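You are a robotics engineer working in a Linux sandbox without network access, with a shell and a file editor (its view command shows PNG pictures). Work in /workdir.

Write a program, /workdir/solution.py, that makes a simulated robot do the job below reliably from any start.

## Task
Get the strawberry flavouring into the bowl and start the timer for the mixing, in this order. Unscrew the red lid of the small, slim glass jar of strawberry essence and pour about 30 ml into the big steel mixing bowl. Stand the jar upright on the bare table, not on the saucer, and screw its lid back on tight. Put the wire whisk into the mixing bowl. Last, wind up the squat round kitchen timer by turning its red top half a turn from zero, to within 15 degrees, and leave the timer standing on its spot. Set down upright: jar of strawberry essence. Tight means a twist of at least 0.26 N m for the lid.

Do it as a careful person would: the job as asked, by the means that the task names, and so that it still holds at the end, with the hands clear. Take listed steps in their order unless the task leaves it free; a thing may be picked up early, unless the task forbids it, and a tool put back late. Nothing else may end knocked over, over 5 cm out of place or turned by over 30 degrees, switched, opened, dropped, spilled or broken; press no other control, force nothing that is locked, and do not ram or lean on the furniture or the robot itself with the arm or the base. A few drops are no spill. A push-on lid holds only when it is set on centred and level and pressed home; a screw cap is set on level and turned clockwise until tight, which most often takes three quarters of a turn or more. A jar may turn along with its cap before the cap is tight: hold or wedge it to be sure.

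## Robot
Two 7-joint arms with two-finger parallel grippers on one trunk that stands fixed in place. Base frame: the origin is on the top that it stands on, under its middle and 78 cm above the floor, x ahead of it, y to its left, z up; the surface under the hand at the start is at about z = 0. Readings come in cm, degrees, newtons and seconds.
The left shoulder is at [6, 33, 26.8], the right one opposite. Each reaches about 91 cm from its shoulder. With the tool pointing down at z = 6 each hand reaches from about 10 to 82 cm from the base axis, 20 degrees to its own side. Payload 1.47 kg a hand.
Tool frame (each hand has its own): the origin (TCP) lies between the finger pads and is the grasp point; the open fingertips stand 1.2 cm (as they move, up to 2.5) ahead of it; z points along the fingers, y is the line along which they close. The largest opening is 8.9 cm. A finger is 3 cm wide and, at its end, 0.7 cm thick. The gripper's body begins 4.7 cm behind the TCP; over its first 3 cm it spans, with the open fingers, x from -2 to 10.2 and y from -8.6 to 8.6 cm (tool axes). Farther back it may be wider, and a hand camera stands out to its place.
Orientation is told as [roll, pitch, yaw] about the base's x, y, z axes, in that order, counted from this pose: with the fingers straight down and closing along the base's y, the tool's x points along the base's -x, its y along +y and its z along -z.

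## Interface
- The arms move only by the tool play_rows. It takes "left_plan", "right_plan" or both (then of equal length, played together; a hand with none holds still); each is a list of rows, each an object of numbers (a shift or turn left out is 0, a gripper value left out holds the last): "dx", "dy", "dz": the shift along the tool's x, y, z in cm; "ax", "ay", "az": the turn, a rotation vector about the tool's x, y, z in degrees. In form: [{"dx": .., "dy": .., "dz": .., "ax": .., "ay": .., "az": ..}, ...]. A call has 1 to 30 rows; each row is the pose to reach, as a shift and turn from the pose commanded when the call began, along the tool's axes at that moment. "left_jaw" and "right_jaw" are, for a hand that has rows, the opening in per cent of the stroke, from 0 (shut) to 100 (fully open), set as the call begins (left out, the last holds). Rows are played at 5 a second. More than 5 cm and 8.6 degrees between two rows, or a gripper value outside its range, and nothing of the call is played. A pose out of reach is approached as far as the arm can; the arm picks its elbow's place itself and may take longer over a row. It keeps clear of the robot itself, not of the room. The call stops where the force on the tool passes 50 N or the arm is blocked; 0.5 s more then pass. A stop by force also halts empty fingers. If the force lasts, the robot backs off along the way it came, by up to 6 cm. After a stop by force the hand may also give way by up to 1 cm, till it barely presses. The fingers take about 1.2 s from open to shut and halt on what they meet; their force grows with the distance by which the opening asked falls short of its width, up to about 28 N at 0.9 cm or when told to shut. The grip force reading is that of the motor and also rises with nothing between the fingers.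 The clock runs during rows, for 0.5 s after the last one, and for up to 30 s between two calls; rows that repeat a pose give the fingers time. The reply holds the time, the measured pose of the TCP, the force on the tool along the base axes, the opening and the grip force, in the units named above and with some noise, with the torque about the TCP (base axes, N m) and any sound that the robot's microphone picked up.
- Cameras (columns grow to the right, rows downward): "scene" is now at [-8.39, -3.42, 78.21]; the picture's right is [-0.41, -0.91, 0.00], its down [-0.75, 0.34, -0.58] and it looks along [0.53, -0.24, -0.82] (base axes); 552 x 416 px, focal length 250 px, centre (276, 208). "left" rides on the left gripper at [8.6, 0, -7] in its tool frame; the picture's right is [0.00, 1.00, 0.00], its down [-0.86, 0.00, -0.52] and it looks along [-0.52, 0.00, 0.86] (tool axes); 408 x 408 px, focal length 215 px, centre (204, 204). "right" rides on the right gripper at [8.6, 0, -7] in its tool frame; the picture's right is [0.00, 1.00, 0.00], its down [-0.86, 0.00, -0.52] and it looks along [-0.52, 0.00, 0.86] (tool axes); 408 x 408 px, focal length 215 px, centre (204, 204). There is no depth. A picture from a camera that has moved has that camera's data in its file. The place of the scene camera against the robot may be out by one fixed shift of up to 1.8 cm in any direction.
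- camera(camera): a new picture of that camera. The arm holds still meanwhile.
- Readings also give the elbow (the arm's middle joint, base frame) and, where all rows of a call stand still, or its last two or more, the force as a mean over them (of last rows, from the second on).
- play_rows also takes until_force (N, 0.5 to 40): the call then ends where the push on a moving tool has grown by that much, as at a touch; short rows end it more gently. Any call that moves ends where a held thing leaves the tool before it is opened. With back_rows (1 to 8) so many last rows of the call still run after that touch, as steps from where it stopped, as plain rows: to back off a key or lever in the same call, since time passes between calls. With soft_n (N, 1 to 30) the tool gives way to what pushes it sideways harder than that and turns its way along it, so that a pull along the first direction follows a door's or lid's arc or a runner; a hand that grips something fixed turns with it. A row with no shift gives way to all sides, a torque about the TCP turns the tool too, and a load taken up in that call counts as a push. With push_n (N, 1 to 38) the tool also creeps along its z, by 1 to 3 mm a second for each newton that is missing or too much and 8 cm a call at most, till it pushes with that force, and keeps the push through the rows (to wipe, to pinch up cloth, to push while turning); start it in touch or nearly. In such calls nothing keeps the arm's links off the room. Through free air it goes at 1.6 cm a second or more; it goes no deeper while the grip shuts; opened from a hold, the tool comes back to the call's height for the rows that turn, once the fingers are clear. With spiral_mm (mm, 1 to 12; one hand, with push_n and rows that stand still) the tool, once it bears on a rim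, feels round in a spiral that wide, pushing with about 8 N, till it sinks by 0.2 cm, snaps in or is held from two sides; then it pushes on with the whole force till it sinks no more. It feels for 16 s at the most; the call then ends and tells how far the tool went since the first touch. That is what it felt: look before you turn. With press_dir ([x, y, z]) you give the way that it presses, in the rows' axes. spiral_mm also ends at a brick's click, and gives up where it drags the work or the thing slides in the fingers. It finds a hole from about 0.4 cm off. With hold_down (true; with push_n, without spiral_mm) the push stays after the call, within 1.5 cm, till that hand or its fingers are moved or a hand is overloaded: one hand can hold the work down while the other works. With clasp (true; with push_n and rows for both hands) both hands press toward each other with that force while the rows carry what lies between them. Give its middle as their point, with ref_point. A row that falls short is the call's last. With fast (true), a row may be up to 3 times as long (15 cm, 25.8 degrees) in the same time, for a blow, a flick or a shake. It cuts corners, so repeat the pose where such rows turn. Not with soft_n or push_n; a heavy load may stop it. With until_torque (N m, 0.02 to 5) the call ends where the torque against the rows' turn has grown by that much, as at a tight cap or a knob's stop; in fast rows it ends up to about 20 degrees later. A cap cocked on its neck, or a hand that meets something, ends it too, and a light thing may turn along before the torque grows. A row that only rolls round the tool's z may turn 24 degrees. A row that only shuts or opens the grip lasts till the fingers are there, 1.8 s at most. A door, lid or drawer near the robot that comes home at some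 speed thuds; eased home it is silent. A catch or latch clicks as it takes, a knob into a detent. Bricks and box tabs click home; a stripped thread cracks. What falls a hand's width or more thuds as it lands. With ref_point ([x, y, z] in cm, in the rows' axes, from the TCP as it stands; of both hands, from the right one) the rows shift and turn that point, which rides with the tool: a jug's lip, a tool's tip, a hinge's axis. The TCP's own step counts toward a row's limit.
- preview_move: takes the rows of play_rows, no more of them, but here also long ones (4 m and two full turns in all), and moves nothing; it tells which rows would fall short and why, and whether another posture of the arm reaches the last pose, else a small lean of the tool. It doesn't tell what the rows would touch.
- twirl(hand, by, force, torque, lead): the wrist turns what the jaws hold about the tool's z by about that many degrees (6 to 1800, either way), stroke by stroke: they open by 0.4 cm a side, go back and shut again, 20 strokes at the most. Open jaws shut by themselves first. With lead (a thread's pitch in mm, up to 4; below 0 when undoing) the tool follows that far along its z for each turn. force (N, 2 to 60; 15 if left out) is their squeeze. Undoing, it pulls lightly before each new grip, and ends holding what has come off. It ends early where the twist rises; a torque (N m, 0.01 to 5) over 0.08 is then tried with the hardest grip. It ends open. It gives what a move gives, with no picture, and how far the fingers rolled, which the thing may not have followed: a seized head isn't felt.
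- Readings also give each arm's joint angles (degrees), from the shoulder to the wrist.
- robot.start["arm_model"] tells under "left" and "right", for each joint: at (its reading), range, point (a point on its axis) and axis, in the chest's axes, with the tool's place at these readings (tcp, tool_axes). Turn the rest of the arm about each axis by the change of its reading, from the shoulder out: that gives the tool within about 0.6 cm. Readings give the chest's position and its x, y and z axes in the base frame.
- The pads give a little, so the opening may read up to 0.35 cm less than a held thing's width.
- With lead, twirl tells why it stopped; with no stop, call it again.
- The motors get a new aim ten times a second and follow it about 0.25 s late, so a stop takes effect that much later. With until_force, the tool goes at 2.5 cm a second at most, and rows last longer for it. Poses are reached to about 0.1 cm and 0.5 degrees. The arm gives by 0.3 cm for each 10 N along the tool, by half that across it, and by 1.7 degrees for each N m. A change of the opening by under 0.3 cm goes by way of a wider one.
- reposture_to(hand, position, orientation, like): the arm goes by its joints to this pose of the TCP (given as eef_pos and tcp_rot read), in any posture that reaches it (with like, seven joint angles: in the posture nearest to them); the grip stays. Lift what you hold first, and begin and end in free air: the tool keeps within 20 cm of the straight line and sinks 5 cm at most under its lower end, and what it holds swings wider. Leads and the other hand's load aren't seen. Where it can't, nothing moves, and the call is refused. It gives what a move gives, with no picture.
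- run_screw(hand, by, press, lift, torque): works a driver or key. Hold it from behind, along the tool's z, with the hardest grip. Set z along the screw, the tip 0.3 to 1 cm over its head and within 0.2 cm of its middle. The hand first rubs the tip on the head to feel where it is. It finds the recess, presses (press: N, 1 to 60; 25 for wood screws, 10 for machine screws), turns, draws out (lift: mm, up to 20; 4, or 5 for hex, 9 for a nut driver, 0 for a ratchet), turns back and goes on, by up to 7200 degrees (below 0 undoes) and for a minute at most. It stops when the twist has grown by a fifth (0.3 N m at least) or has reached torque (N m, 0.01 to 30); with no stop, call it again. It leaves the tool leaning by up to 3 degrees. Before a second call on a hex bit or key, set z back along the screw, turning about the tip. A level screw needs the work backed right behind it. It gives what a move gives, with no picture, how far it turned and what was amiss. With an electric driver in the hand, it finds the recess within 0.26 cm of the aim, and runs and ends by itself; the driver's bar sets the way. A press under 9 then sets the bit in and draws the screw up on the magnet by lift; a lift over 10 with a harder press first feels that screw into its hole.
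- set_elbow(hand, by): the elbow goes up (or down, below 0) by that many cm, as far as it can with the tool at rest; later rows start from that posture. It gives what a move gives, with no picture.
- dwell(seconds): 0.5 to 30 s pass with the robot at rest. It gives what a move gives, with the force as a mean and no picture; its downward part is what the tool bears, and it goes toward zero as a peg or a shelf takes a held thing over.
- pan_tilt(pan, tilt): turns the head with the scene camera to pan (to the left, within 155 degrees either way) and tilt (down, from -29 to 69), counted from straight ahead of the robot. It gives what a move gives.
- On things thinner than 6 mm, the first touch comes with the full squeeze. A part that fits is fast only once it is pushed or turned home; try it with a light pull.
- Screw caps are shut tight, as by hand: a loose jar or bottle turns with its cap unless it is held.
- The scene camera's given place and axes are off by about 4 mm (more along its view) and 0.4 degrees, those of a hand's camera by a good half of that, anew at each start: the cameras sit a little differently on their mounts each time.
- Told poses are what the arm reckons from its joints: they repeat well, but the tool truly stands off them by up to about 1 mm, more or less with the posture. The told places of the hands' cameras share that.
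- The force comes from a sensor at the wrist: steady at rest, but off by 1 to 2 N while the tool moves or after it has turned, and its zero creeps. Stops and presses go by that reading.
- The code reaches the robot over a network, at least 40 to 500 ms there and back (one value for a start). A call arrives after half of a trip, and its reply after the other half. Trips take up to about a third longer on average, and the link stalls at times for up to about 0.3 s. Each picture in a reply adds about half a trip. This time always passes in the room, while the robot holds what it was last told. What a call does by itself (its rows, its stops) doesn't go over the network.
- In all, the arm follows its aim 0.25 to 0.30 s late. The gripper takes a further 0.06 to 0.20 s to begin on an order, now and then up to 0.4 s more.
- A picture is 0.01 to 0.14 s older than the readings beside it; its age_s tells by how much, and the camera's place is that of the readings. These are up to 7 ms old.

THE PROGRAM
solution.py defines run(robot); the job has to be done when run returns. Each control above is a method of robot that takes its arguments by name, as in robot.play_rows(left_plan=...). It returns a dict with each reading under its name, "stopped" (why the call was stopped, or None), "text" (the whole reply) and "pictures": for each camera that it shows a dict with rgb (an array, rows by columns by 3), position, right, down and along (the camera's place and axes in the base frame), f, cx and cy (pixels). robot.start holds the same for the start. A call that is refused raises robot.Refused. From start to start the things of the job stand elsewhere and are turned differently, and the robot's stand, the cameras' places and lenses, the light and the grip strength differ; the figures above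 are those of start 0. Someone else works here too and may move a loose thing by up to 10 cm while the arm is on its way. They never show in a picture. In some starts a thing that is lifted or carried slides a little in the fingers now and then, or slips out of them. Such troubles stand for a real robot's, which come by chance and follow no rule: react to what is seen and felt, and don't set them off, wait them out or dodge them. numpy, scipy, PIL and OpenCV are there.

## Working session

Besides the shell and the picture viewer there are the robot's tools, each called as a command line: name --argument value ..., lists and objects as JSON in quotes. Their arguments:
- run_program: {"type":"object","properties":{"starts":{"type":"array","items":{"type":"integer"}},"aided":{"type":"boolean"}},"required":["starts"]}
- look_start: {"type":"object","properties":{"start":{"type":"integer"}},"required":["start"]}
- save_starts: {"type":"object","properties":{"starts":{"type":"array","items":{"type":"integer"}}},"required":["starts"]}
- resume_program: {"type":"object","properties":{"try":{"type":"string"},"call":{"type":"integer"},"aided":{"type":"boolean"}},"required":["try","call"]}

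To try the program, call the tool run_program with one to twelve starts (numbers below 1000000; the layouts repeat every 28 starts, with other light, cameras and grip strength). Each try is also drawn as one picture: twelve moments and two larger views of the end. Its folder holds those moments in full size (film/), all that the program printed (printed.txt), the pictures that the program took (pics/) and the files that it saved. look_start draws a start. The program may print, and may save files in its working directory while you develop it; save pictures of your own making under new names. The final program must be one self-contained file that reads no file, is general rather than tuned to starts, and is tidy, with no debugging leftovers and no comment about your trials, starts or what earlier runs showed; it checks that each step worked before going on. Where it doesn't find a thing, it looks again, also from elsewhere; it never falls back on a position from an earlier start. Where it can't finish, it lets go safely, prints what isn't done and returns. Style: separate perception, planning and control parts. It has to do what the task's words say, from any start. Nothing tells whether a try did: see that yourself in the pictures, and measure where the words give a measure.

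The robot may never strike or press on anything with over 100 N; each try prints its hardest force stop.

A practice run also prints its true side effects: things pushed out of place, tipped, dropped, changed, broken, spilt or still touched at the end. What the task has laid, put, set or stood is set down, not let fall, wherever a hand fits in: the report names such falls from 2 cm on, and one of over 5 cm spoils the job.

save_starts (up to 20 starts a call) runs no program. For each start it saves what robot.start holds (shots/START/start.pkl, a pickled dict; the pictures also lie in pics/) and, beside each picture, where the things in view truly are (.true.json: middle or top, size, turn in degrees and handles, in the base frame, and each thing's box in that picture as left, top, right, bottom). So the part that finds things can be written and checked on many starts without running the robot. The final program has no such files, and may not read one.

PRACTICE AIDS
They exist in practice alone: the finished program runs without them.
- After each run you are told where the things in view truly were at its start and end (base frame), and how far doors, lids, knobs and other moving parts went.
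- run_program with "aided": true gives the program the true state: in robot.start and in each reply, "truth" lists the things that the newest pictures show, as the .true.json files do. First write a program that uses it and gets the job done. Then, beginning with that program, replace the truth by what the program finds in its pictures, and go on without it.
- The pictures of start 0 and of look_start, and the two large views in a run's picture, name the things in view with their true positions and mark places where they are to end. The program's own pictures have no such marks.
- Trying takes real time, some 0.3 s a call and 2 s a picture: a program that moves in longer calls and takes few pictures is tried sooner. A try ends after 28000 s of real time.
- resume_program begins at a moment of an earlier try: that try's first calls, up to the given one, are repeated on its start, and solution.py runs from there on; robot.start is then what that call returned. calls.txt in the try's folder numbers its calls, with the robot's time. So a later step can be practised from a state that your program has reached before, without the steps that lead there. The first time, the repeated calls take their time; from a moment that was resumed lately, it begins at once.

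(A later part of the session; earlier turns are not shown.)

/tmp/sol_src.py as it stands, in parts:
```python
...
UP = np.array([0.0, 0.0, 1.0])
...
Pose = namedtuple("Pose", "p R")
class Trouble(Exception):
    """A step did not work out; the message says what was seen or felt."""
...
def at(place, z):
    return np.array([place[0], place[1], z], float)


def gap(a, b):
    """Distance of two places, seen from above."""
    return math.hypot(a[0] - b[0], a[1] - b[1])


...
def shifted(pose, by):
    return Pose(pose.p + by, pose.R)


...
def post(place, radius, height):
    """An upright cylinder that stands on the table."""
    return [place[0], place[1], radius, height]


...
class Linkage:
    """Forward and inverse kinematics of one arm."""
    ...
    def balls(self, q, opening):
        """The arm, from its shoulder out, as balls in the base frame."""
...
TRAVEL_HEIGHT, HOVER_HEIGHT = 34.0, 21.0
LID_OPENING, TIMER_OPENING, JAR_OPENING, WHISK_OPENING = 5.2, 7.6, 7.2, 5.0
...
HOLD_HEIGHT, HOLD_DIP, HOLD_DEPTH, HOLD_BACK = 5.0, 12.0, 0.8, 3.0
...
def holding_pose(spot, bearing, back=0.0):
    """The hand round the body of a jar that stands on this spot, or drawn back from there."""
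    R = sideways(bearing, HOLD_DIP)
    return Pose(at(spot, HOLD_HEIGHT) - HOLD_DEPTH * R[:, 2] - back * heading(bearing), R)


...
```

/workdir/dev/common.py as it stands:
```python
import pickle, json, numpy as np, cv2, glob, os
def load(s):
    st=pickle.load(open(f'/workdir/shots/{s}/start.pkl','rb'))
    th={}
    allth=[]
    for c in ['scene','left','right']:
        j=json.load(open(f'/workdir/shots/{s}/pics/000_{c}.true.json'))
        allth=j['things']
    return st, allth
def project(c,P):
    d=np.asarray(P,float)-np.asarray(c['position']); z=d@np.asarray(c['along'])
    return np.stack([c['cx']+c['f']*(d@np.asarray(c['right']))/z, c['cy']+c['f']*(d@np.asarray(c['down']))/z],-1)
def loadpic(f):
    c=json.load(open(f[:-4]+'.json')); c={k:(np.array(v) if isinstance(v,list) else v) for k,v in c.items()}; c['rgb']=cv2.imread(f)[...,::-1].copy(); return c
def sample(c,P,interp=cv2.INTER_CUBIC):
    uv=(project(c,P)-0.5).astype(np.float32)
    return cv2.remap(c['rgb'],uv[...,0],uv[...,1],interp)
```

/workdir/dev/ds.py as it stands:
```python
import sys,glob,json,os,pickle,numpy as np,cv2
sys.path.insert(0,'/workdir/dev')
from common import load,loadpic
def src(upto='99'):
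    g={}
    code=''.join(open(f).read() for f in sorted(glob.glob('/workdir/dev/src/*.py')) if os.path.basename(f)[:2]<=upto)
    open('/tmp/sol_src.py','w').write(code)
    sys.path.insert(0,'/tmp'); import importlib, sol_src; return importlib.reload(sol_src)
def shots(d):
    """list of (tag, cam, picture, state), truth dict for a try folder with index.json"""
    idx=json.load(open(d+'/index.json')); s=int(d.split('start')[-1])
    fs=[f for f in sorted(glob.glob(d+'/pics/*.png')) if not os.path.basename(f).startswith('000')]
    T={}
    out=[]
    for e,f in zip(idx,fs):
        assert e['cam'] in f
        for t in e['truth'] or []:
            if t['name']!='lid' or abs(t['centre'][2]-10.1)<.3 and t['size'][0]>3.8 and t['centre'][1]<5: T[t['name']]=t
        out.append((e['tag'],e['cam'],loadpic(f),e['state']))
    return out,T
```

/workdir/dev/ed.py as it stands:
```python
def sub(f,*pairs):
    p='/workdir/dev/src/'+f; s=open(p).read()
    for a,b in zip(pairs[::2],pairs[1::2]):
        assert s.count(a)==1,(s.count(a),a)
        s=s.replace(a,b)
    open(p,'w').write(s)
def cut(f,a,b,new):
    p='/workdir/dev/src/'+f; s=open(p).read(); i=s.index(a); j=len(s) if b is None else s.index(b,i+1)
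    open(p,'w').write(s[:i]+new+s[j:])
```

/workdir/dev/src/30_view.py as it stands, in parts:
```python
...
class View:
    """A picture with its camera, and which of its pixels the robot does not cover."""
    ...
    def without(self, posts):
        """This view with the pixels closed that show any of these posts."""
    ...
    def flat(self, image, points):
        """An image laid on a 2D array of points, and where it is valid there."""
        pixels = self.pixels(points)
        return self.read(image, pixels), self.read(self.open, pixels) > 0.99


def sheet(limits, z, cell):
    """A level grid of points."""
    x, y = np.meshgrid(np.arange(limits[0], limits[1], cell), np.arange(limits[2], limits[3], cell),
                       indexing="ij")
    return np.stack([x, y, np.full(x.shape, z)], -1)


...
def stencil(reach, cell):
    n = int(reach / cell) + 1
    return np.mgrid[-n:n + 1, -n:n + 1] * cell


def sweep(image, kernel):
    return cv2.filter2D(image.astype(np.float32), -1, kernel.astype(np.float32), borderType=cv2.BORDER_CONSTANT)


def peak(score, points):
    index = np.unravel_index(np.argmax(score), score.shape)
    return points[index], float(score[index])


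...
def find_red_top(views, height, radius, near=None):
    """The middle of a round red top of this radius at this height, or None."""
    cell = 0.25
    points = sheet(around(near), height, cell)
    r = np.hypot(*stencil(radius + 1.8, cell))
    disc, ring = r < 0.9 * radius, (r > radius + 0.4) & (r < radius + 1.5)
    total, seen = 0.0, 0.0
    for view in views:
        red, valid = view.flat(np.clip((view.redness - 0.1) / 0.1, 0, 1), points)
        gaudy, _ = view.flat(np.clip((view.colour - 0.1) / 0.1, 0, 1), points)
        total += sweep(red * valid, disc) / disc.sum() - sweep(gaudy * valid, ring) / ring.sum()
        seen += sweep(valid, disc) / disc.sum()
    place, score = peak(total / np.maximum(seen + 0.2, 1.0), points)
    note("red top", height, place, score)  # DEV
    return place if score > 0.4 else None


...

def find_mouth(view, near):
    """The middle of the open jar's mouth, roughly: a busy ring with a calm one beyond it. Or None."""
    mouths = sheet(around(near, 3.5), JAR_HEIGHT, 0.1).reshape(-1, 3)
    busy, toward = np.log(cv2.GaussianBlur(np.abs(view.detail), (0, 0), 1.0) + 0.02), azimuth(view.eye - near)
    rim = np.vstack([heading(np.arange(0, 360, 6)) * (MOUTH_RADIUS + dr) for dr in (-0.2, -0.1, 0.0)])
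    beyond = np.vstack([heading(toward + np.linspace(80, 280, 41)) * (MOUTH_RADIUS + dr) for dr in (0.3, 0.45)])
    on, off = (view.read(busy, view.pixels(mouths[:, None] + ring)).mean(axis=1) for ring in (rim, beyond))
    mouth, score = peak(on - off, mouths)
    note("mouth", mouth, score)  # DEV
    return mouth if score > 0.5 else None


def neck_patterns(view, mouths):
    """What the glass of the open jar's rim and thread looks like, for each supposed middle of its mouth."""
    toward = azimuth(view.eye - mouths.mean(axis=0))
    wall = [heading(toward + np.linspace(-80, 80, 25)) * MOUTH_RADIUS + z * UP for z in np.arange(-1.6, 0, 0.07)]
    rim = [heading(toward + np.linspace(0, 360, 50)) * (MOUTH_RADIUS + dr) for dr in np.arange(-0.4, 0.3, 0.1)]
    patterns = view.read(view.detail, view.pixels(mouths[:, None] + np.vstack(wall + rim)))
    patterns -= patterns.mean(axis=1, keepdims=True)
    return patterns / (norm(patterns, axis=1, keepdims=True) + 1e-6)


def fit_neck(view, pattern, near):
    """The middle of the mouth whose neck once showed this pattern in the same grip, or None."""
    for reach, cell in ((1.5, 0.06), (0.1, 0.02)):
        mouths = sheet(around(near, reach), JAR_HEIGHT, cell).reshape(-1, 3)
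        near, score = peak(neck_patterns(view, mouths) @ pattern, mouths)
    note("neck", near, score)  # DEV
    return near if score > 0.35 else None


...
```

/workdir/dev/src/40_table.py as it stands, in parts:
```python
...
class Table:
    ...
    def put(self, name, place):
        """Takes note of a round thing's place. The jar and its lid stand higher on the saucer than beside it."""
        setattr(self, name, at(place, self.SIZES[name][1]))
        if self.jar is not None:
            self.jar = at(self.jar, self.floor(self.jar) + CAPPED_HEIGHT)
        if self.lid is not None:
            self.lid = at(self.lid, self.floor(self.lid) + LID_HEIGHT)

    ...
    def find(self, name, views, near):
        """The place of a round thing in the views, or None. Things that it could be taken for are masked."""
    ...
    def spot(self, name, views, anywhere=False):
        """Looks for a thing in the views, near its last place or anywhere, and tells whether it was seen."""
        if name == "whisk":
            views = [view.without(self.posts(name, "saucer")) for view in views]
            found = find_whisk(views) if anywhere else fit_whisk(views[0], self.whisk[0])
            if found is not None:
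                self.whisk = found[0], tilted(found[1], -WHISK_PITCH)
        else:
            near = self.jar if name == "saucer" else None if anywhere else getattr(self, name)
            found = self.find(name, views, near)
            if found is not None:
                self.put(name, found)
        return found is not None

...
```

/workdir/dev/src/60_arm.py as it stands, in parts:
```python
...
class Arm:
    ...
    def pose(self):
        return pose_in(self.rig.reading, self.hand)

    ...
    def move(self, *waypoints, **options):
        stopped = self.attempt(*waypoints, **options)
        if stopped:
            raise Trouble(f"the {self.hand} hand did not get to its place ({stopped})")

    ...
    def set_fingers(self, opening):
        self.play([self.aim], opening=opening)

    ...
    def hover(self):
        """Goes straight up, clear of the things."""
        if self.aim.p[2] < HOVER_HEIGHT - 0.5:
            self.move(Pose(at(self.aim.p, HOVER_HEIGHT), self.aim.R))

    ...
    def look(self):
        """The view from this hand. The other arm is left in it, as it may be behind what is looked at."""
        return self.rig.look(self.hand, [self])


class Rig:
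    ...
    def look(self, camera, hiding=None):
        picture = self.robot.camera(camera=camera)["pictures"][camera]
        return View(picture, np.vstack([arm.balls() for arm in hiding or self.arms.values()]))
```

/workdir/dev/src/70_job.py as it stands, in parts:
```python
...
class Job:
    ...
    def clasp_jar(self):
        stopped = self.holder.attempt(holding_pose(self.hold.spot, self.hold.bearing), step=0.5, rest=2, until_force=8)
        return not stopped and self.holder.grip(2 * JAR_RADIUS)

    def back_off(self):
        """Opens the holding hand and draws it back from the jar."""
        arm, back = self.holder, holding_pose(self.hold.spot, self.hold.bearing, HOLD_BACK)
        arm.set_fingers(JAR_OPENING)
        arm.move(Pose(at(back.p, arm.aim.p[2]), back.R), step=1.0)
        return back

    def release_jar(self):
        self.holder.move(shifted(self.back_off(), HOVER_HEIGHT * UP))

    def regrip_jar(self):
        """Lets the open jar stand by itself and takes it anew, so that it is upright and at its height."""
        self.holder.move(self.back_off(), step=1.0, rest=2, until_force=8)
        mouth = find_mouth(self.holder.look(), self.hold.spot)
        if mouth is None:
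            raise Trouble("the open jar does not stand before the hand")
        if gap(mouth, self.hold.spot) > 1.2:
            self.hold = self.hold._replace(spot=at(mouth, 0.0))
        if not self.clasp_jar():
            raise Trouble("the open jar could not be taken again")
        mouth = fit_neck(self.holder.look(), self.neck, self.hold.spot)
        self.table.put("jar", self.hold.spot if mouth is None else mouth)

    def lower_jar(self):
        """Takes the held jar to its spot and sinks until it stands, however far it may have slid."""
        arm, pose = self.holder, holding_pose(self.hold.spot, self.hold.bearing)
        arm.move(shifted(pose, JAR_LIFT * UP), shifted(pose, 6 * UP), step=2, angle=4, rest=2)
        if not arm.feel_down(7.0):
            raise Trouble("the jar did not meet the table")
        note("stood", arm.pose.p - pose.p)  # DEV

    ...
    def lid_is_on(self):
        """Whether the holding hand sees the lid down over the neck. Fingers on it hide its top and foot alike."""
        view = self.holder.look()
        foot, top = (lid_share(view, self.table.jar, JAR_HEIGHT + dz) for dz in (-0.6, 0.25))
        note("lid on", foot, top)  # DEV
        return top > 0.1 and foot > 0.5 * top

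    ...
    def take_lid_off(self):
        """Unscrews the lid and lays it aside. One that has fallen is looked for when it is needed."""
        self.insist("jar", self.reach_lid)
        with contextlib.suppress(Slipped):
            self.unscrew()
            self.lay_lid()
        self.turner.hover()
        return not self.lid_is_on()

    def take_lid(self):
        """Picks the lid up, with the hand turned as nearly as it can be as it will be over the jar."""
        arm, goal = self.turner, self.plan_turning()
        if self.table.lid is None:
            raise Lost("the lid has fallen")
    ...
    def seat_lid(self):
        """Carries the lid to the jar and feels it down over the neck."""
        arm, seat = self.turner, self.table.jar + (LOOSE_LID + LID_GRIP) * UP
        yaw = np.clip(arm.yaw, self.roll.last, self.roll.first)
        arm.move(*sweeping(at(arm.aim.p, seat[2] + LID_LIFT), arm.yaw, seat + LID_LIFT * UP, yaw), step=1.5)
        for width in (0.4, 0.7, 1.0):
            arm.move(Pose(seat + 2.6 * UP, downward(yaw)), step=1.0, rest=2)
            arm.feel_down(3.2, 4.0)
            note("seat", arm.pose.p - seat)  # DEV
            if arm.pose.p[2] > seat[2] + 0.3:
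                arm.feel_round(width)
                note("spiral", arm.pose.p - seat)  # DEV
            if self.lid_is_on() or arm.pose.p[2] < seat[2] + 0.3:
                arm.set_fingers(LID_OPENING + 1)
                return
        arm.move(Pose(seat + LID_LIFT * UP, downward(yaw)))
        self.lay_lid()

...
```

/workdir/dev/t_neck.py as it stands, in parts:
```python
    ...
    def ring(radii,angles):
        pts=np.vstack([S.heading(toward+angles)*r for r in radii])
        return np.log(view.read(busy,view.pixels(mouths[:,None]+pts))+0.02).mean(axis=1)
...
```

View /tmp/m.png

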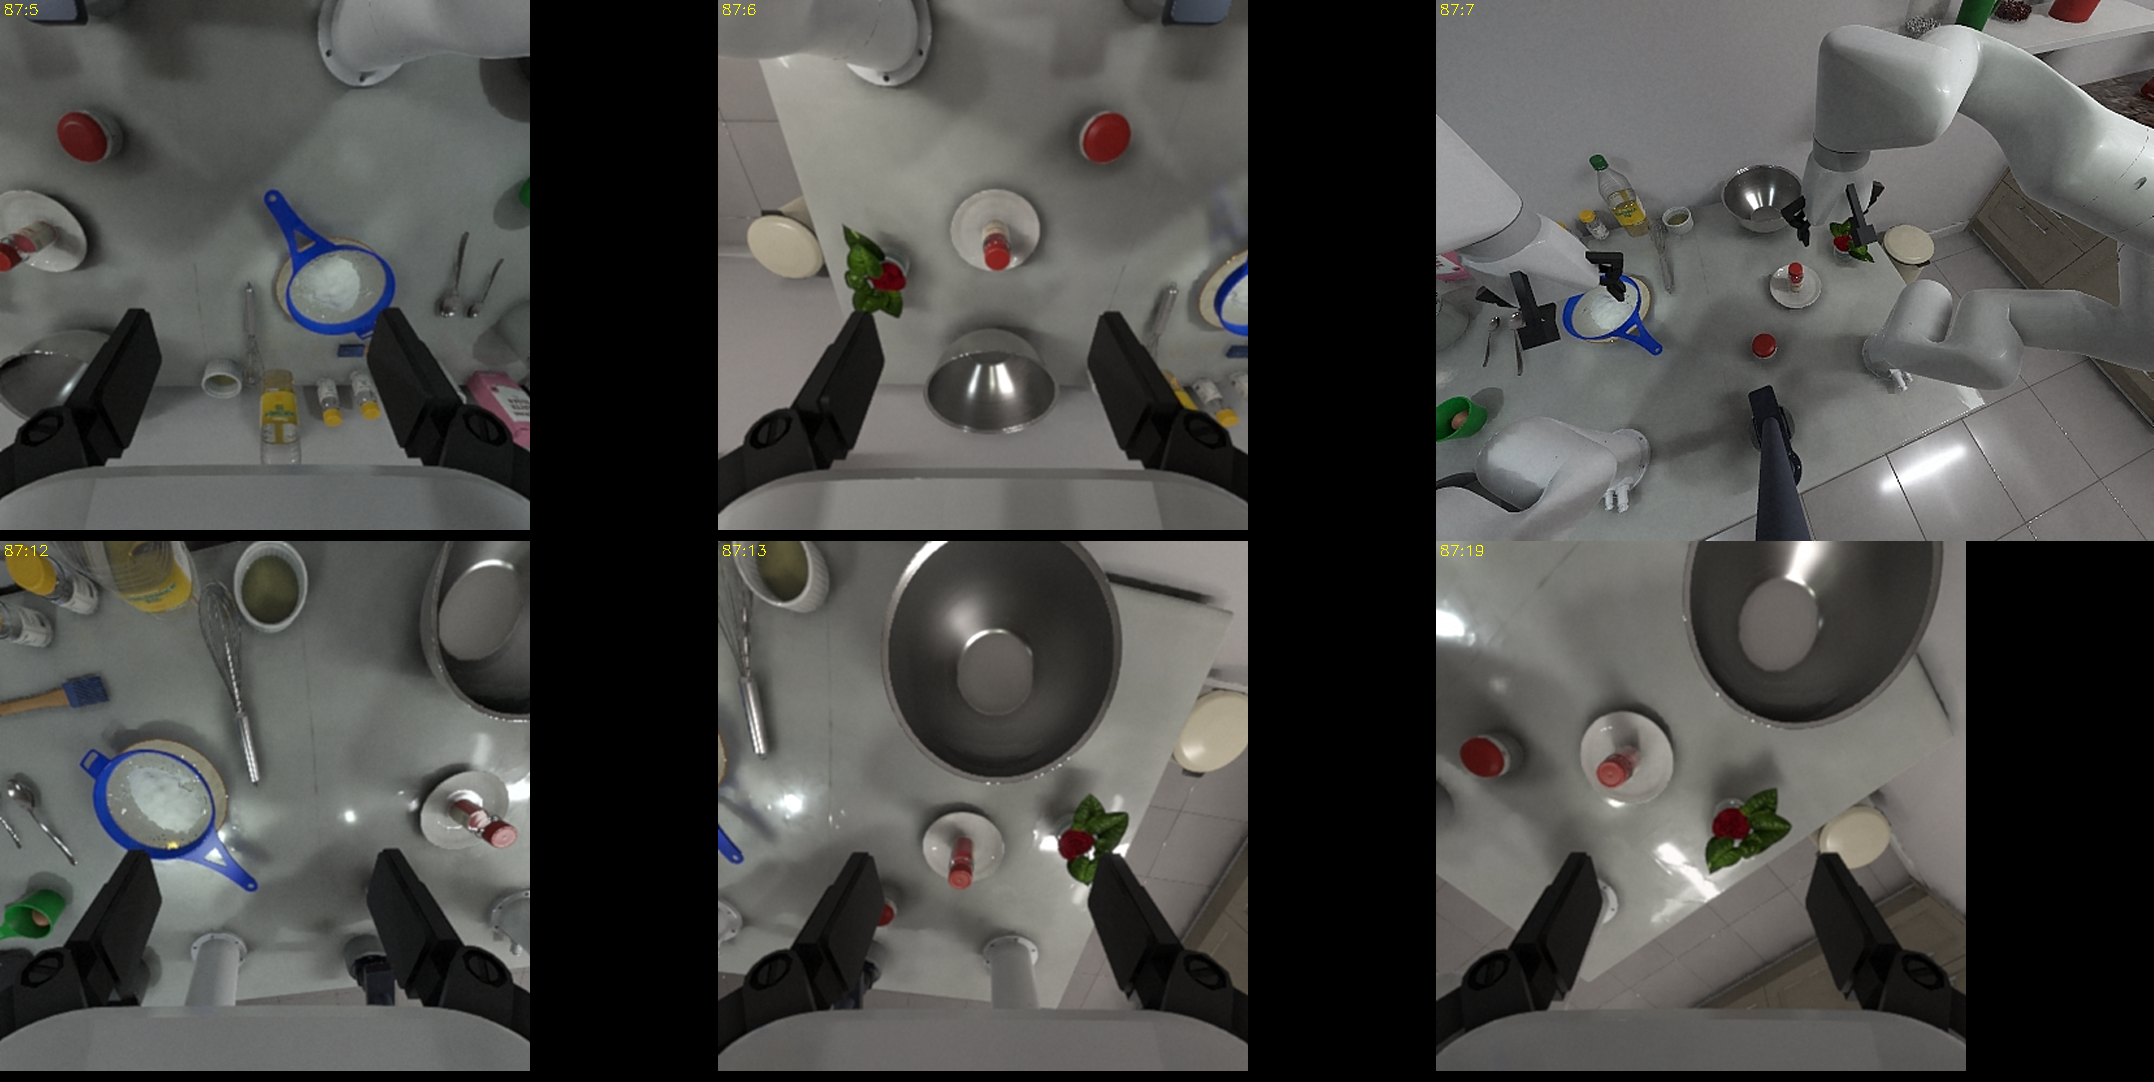

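```bash
cd /workdir; grep -h "red top 11" runs/01[4-7]_start*/log.txt | awk '{print $NF}' | sort -n | tr '\n' ' '; echo; cat dev/t_tab.py | head -40; ls runs | wc -l
```

```text
0.39 0.46 0.48 0.48 0.49 0.49 0.51 0.51 0.52 0.53 0.54 0.55 0.55 0.56 0.56 0.57 0.58 0.58 0.59 0.59 0.60 0.61 0.62 0.63 0.63 0.64 0.64 0.64 0.65 0.69 0.72 0.72 0.76 
from t_find import *
rows=[]
for d in sorted(glob.glob('/workdir/runs/011_*')):
    sh,T=shots(d); V={(t,c):mk(p,s,L) for t,c,p,s in sh}; t0=time.time(); S.LOG.clear()
    sv=[V[k] for k in V if k[0] in 'AB']; tb=S.Table()
    for n in tb.missing(): tb.spot(n,sv,True)
    tb.clutter=S.find_clutter([v.without(tb.posts()) for v in sv])
    print(d[-2:],tb.missing(),err(tb.saucer,T['saucer']['centre']) if tb.saucer is not None else '',' | '.join(l.split(']')[-1] for l in S.LOG),len(tb.clutter),round(time.time()-t0))
    P=S.sheet(S.TABLE,1.4,0.3)[::-1,::-1]; v=sv[2]
    im=np.clip(v.read(v.rgb,v.pixels(P))*120,0,255).astype(np.uint8)[...,::-1].copy()
    for ps,c in ((tb.clutter,(0,255,255)),(tb.posts(),(0,255,0))):
        for x,y,r,h in ps: cv2.circle(im,(int((45-y)/.3),int((90-x)/.3)),int(r/.3),c,1)
    rows.append(im)
cv2.imwrite('/tmp/m.png',np.vstack([np.hstack(rows[:5]),np.hstack(rows[5:])]))
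73
```

```bash
cd /workdir/dev; ls ../runs | tr '\n' ' '; cat > t_red.py <<'E'
import sys; sys.path.insert(0,'/workdir/dev')
from ds import *
S=src('59'); np.set_printoptions(precision=2,suppress=True,linewidth=220)
st,_=load(0); L={h:S.Linkage(st,h) for h in S.HANDS}
def mk(p,s): return S.View(p,np.vstack([L[h].balls(np.array(s[h+'_joint angles']),s[h+'_gripper_width']) for h in S.HANDS]))
def survey(d,n=5):
    idx=json.load(open(d+'/index.json')); fs=[f for f in sorted(glob.glob(d+'/pics/*.png')) if not os.path.basename(f).startswith('000')]
    T={}
    for e in idx[:n]:
        for t in e['truth'] or []:
            if t['name']!='lid': T[t['name']]=np.array(t['centre'])
    return [mk(loadpic(f),e['state']) for e,f in zip(idx[:n],fs)],T
def score(views,height,radius,lo,w,pen):
    cell=.25; points=S.sheet(S.TABLE,height,cell); r=np.hypot(*S.stencil(radius+1.8,cell)); disc,ring=r<.9*radius,(r>radius+.4)&(r<radius+1.5); total=seen=0
    for view in views:
        red,valid=view.flat(np.clip((view.redness-lo)/w,0,1),points); gaudy,_=view.flat(np.clip((view.colour-.1)/.1,0,1),points)
        total+=S.sweep(red*valid,disc)/disc.sum()-pen*S.sweep(gaudy*valid,ring)/ring.sum(); seen+=S.sweep(valid,disc)/disc.sum()
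    return total/np.maximum(seen+.2,1),points
if __name__=='__main__':
    P=[(.1,.1,1),(.05,.05,1),(.03,.05,1),(.05,.05,1.5),(.03,.04,1.5)]; R=[]
    for d in sorted(glob.glob('/workdir/runs/01[3-7]_*')):
        V,T=survey(d); row=[]
        for name,key,h,r,mask in (('jar','jar of strawberry essence',11,1.95,[S.post(T['dial'],3.1,5.9)]),('timer','dial',5.3,3.0,[])):
            W=[v.without(mask) for v in V]
            for p in P:
                sc,pts=score(W,h,r,*p); near=np.linalg.norm(pts[...,:2]-T[key][:2],axis=-1)<3
                row+=[sc[near].max(),sc[~near].max()]
        R.append(row)
    R=np.array(R).reshape(len(R),2,len(P),2)
    for k in range(2):
        for i,p in enumerate(P): print(k,p,'true',np.sort(R[:,k,i,0])[:4],'false',np.sort(R[:,k,i,1])[-4:])
E
export OMP_NUM_THREADS=1; time python t_red.py
```

```text
003_start2 004_start0 005_start0 006_start0 007_start0 008_start12 008_start14 008_start2 008_start5 009_start0 009_start28 010_start28 010_start29 010_start30 010_start31 010_start32 010_start33 010_start34 010_start35 010_start36 010_start37 010_start38 010_start39 011_start40 011_start41 011_start42 011_start43 011_start44 011_start45 011_start47 011_start48 011_start51 011_start52 012_start56 012_start58 012_start61 012_start67 013_start56 013_start58 013_start61 013_start67 014_start68 014_start69 014_start70 014_start71 014_start72 014_start73 014_start74 014_start75 014_start76 014_start77 014_start78 014_start79 015_start75 015_start76 015_start77 015_start80 016_start75 016_start76 016_start77 016_start80 017_start81 017_start82 017_start83 017_start84 017_start85 017_start86 017_start87 017_start88 017_start89 017_start90 017_start91 017_start92 Traceback (most recent call last):
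  File "/workdir/dev/t_red.py", line 22, in <module>
    V,T=survey(d); row=[]
        ~~~~~~^^^
  File "/workdir/dev/t_red.py", line 11, in survey
    if t['name']!='lid': T[t['name']]=np.array(t['centre'])
                                               ~^^^^^^^^^^
KeyError: 'centre'

real	0m0.530s
user	0m0.396s
sys	0m0.065s
```

```bash
cd /workdir/dev; sed -i "s/if t\['name'\]!='lid': T/if t['name']!='lid' and 'centre' in t: T/" t_red.py; export OMP_NUM_THREADS=1; time python t_red.py
```

```text
0 (0.1, 0.1, 1) true [0.39 0.48 0.48 0.49] false [0.45 0.45 0.55 0.58]
0 (0.05, 0.05, 1) true [0.53 0.56 0.62 0.63] false [0.46 0.46 0.56 0.59]
0 (0.03, 0.05, 1) true [0.59 0.62 0.64 0.64] false [0.65 0.65 0.66 0.67]
0 (0.05, 0.05, 1.5) true [0.44 0.46 0.53 0.54] false [0.39 0.43 0.43 0.48]
0 (0.03, 0.04, 1.5) true [0.49 0.54 0.55 0.57] false [0.59 0.62 0.63 0.63]
1 (0.1, 0.1, 1) true [0.77 0.77 0.77 0.8 ] false [0.56 0.58 0.58 0.58]
1 (0.05, 0.05, 1) true [0.83 0.84 0.84 0.85] false [0.64 0.66 0.66 0.67]
1 (0.03, 0.05, 1) true [0.83 0.84 0.85 0.85] false [0.67 0.69 0.69 0.69]
1 (0.05, 0.05, 1.5) true [0.79 0.8  0.81 0.82] false [0.61 0.63 0.64 0.64]
1 (0.03, 0.04, 1.5) true [0.81 0.81 0.83 0.83] false [0.65 0.67 0.68 0.68]
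real	1m2.428s
user	1m3.620s
sys	0m2.103s
```

```bash
cd /workdir/dev; cat > t_red2.py <<'E'
from t_red import *
for d in sorted(glob.glob('/workdir/runs/01[3467]_*')):
    V,T=survey(d); out=[d[-6:]]
    for key,h,r,mask in (('jar of strawberry essence',11,1.95,[S.post(T['dial'],3.1,5.9)]),('dial',5.3,3.0,[])):
        sc,pts=score([v.without(mask) for v in V],h,r,.05,.05,1); near=np.linalg.norm(pts[...,:2]-T[key][:2],axis=-1)<3
        p,s=S.peak(np.where(near,-1,sc),pts); n=min(T,key=lambda n:S.gap(T[n],p)); out+=['%.2f %.2f %-8s %.1f |'%(sc[near].max(),s,n[:8],S.gap(T[n],p))]
    print(*out)
E
export OMP_NUM_THREADS=1; time python t_red2.py
```

```text
tart56 0.75 0.31 jar of s 3.1 | 0.94 0.60 jar of s 1.7 |
tart58 0.76 0.40 rose     4.2 | 0.93 0.52 jar of s 2.2 |
tart61 0.64 0.40 jar of s 3.1 | 0.90 0.52 jar of s 1.7 |
tart67 0.68 0.45 rose     4.6 | 0.84 0.57 jar of s 1.4 |
tart68 0.62 0.34 rose     5.1 | 0.85 0.62 jar of s 1.8 |
tart69 0.65 0.56 rose     5.5 | 0.84 0.60 rose     0.2 |
tart70 0.71 0.46 salt jar 1.5 | 0.93 0.67 jar of s 1.8 |
tart71 0.68 0.43 salt jar 0.8 | 0.89 0.60 jar of s 1.8 |
tart72 0.81 0.40 salt jar 1.1 | 0.90 0.63 jar of s 2.1 |
tart73 0.67 0.39 rose     5.3 | 0.89 0.57 jar of s 1.2 |
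tart74 0.71 0.35 sunflowe 11.5 | 0.92 0.58 rose     0.6 |
tart75 0.67 0.45 rose     4.8 | 0.88 0.61 jar of s 1.2 |
tart76 0.69 0.40 rose     5.9 | 0.85 0.52 jar of s 1.5 |
tart77 0.65 0.42 rose     5.9 | 0.91 0.56 rose     0.5 |
tart78 0.67 0.38 jar of s 3.0 | 0.91 0.50 jar of s 2.0 |
tart79 0.78 0.36 rose     5.3 | 0.94 0.49 rose     0.5 |
tart75 0.68 0.46 rose     4.8 | 0.89 0.60 jar of s 1.2 |
tart76 0.69 0.40 rose     6.1 | 0.85 0.52 jar of s 1.5 |
tart77 0.65 0.41 rose     5.9 | 0.91 0.56 rose     0.5 |
tart80 0.72 0.43 rose     4.6 | 0.92 0.66 jar of s 1.1 |
tart81 0.74 0.44 salt jar 7.0 | 0.92 0.56 jar of s 1.8 |
tart82 0.63 0.39 jar of s 3.0 | 0.89 0.51 rose     0.5 |
tart83 0.75 0.46 sunflowe 19.0 | 0.93 0.59 rose     0.3 |
tart84 0.73 0.30 salt jar 0.8 | 0.91 0.64 jar of s 1.8 |
tart85 0.77 0.37 sunflowe 11.0 | 0.91 0.54 rose     0.7 |
tart86 0.56 0.40 rose     4.8 | 0.85 0.53 jar of s 1.6 |
tart87 0.53 0.37 sunflowe 10.8 | 0.87 0.45 rose     0.5 |
tart88 0.69 0.59 rose     5.5 | 0.83 0.60 rose     0.4 |
tart89 0.79 0.42 rose     5.2 | 0.95 0.64 rose     0.5 |
tart90 0.65 0.44 rose     5.7 | 0.93 0.56 rose     0.2 |
tart91 0.68 0.41 rose     5.1 | 0.88 0.55 jar of s 1.9 |
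tart92 0.67 0.31 jar of s 3.0 | 0.85 0.53 jar of s 1.2 |
real	0m18.550s
user	0m18.792s
sys	0m0.403s
```

```bash
cd /workdir/dev; cat > t_red3.py <<'E'
from t_red import *
def score(views,height,radius,k,g,lo=.05):
    cell=.25; points=S.sheet(S.TABLE,height,cell); r=np.hypot(*S.stencil(radius+3.2,cell)); disc,ring,wide=r<.9*radius,(r>radius+.4)&(r<radius+1.5),r<radius+3; total=seen=0
    for view in views:
        red,valid=view.flat(np.clip((view.redness-lo)/.05,0,1),points); gaudy,_=view.flat(np.clip((view.colour-.1)/.1,0,1),points)
        sm=cv2.GaussianBlur(view.rgb,(0,0),.7); green,_=view.flat(np.clip(((sm[...,1]-sm[...,0])/(sm.sum(-1)+.15)-.02)/.04,0,1),points)
        total+=S.sweep(red*valid,disc)/disc.sum()-S.sweep(gaudy*valid,ring)/ring.sum()-g*S.sweep(green*valid,wide)/wide.sum(); seen+=S.sweep(valid,disc)/disc.sum()
    return total/(seen+k*len(views)),points
P=[(.1,0),(.2,0),(.4,0),(.2,1),(.2,2),(.4,1)]; R=[]
for d in sorted(glob.glob('/workdir/runs/01[3467]_*')):
    V,T=survey(d); row=[]
    for key,h,r,mask in (('jar of strawberry essence',11,1.95,[S.post(T['dial'],3.1,5.9)]),('dial',5.3,3.0,[])):
        W=[v.without(mask) for v in V]
        for p in P:
            sc,pts=score(W,h,r,*p); near=np.linalg.norm(pts[...,:2]-T[key][:2],axis=-1)<4
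            row+=[sc[near].max(),sc[~near].max()]
    R.append(row)
R=np.array(R).reshape(len(R),2,len(P),2)
for k in range(2):
    for i,p in enumerate(P): print(k,p,'true',np.sort(R[:,k,i,0])[:3],'false',np.sort(R[:,k,i,1])[-3:],'margin',np.sort(R[:,k,i,0]-R[:,k,i,1])[:3])
E
export OMP_NUM_THREADS=1; time python t_red3.py
```

```text
0 (0.1, 0) true [0.5  0.51 0.57] false [0.42 0.45 0.48] margin [0.14 0.15 0.16]
0 (0.2, 0) true [0.45 0.45 0.5 ] false [0.36 0.37 0.37] margin [0.15 0.17 0.17]
0 (0.4, 0) true [0.36 0.38 0.39] false [0.29 0.29 0.3 ] margin [0.14 0.14 0.14]
0 (0.2, 1) true [0.45 0.45 0.5 ] false [0.35 0.37 0.37] margin [0.15 0.18 0.19]
0 (0.2, 2) true [0.45 0.45 0.5 ] false [0.35 0.37 0.37] margin [0.15 0.18 0.19]
0 (0.4, 1) true [0.36 0.38 0.39] false [0.29 0.29 0.3 ] margin [0.14 0.14 0.16]
1 (0.1, 0) true [0.76 0.77 0.77] false [0.6  0.61 0.62] margin [0.22 0.23 0.24]
1 (0.2, 0) true [0.67 0.68 0.68] false [0.53 0.55 0.55] margin [0.2 0.2 0.2]
1 (0.4, 0) true [0.55 0.55 0.55] false [0.44 0.45 0.46] margin [0.15 0.15 0.15]
1 (0.2, 1) true [0.67 0.68 0.68] false [0.53 0.55 0.55] margin [0.2 0.2 0.2]
1 (0.2, 2) true [0.67 0.68 0.68] false [0.53 0.55 0.55] margin [0.2 0.2 0.2]
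1 (0.4, 1) true [0.55 0.55 0.55] false [0.44 0.45 0.46] margin [0.15 0.15 0.15]
real	1m36.671s
user	1m38.902s
sys	0m3.011s
```

```bash
cd /workdir/dev; python - <<'E'
import sys; sys.path.insert(0,'/workdir/dev')
from ed import *
cut('30_view.py','def find_mouth(','def neck_patterns(','')
sub('30_view.py','np.clip((view.redness - 0.1) / 0.1, 0, 1)','np.clip((view.redness - 0.05) / 0.05, 0, 1)',
 'peak(total / np.maximum(seen + 0.2, 1.0), points)','peak(total / (seen + 0.2 * len(views)), points)',
 '((1.5, 0.06), (0.1, 0.02))','((2.0, 0.06), (0.1, 0.02))')
sub('40_table.py','''        else:
            near = self.jar if name == "saucer" else None if anywhere else getattr(self, name)
            found = self.find(name, views, near)
''','''        else:
            if name == "saucer":
                found = None if self.jar is None else self.find(name, views, self.jar)
            else:
                found = self.find(name, views, None if anywhere else getattr(self, name))
''')
cut('70_job.py','    def back_off(self):','    def lower_jar(self):','''    def release_jar(self):
        """Opens the holding hand, and draws it back from the jar and up."""
        arm, back = self.holder, holding_pose(self.hold.spot, self.hold.bearing, HOLD_BACK)
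        arm.set_fingers(JAR_OPENING)
        arm.move(Pose(at(back.p, arm.aim.p[2]), back.R), step=1.0)
        arm.move(shifted(back, HOVER_HEIGHT * UP))

    def regrip_jar(self):
        """Lets the open jar stand by itself and takes it anew, so that it is upright and at its place in the hand."""
        for _ in range(3):
            self.holder.set_fingers(JAR_OPENING)
            if not self.clasp_jar():
                raise Trouble("the open jar does not stand between the fingers")
            mouth = fit_neck(self.holder.look(), self.neck, self.hold.spot)
            self.table.put("jar", self.hold.spot if mouth is None else mouth)
            if gap(self.table.jar, self.hold.spot) < 0.8:
                return
            self.hold = self.hold._replace(spot=at(mouth, 0.0))

''')
sub('70_job.py','''            if self.lid_is_on() or arm.pose.p[2] < seat[2] + 0.3:
''','''            proud = arm.pose.p[2] - seat[2]
            if proud < 0.3 or proud < 0.8 and self.lid_is_on():
''','''        self.turner.hover()
        return self.lid_is_on()

    def tighten''','''        self.turner.hover()
        if self.lid_is_on():
            return True
        self.regrip_jar()
        return False

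    def tighten''')
E
cd ..; dev/build.sh dev; sed -n '/def hold_jar/,/def lid_is_on/p' dev/src/70_job.py
```

```text
1668 solution.py
    def hold_jar(self):
        """Takes the shut jar by its body."""
        arm, (spot, bearing, posture) = self.holder, self.hold
        back = holding_pose(spot, bearing, HOLD_BACK)
        self.turner.park()
        arm.fly(shifted(back, HOVER_HEIGHT * UP), posture, JAR_OPENING)
        for height in (9.0, 0.0):
            stopped = arm.attempt(shifted(back, height * UP), rest=1, until_force=None if height else 8)
            seen = self.sight(arm, "jar")
            if stopped or seen is None or gap(seen, spot) > 1.2:
                break
        else:
            if self.clasp_jar():
                return True
        self.release_jar()
        if seen is not None:
            self.table.put("jar", seen)
        return False

    def clasp_jar(self):
        stopped = self.holder.attempt(holding_pose(self.hold.spot, self.hold.bearing), step=0.5, rest=2, until_force=8)
        return not stopped and self.holder.grip(2 * JAR_RADIUS)

    def release_jar(self):
        """Opens the holding hand, and draws it back from the jar and up."""
        arm, back = self.holder, holding_pose(self.hold.spot, self.hold.bearing, HOLD_BACK)
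        arm.set_fingers(JAR_OPENING)
        arm.move(Pose(at(back.p, arm.aim.p[2]), back.R), step=1.0)
        arm.move(shifted(back, HOVER_HEIGHT * UP))

    def regrip_jar(self):
        """Lets the open jar stand by itself and takes it anew, so that it is upright and at its place in the hand."""
        for _ in range(3):
            self.holder.set_fingers(JAR_OPENING)
            if not self.clasp_jar():
                raise Trouble("the open jar does not stand between the fingers")
            mouth = fit_neck(self.holder.look(), self.neck, self.hold.spot)
            self.table.put("jar", self.hold.spot if mouth is None else mouth)
            if gap(self.table.jar, self.hold.spot) < 0.8:
                return
            self.hold = self.hold._replace(spot=at(mouth, 0.0))

    def lower_jar(self):
        """Takes the held jar to its spot and sinks until it stands, however far it may have slid."""
        arm, pose = self.holder, holding_pose(self.hold.spot, self.hold.bearing)
        arm.move(shifted(pose, JAR_LIFT * UP), shifted(pose, 6 * UP), step=2, angle=4, rest=2)
        if not arm.feel_down(7.0):
            raise Trouble("the jar did not meet the table")
        note("stood", arm.pose.p - pose.p)  # DEV

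    # ------------------------------------------------ the lid

    def lid_is_on(self):
```

```bash
cd /workdir; cat dev/slides.py; for r in 015 016 017; do python dev/slides.py $r | cut -c1-260; done
```

```text
import sys,re,glob,numpy as np
from scipy.spatial.transform import Rotation as Ro
F=np.diag([-1.,1,-1])
for d in sorted(glob.glob('/workdir/runs/'+sys.argv[1]+'_*')):
    P={}; ref={}; out=[]
    for l in open(d+'/log.txt'):
        m=re.match(r'(\d+) [\d.]+ \w+ .*?([LR]) \[(.*?)\] \[(.*?)\] w([\d.]+) g([\d.]+)',l)
        if m:
            n=m[1]; h=m[2]; P[h]=(np.array(eval(m[3])),Ro.from_euler('xyz',eval(m[4]),degrees=True).as_matrix()@F,float(m[5]),float(m[6]))
            if P[h][3]<10: ref={k:v for k,v in ref.items() if k[0]!=h}
        m=re.match(r'    T (jar|lid|whisk) \[(.*?)\] (\S+) (\S+)',l)
        if m:
            c=np.array(eval(m[2]))
            for h,(p,R,w,g) in P.items():
                if g>10 and w>1 and np.linalg.norm(c-p)<(14 if m[1]=='whisk' else 3):
                    r=R.T@(c-p); k=(h,m[1])
                    if k in ref and np.linalg.norm(r-ref[k])>(0.8 if m[1]=='whisk' else 0.3): out.append(f'{n}:{h}{m[1]}{(r-ref[k]).round(1)} tilt {m[4]}'); ref[k]=r
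                    ref.setdefault(k,r)
    print(d[-7:],*out,sep=' | ')
start75
start76
start77
start80
start75 | 123:Ljar[-0.1 -0.3 -0.4] tilt 1 | 125:Ljar[0.1 0.2 0.3] tilt 0
start76
start77
start80
start81
start82
start83
start84 | 121:Ljar[ 0.1  0.1 -0.5] tilt 10 | 125:Ljar[-0.1 -0.1 -0.4] tilt 12 | 127:Ljar[ 0.1 -0.   0.4] tilt 12
start85
start86
start87 | 33:Rlid[-0.1  0.   1.5] tilt 3
start88
start89
start90 | 125:Ljar[ 0.1 -0.1 -0.3] tilt 8 | 129:Ljar[-0.   0.2 -0.2] tilt 11
start91
start92
```

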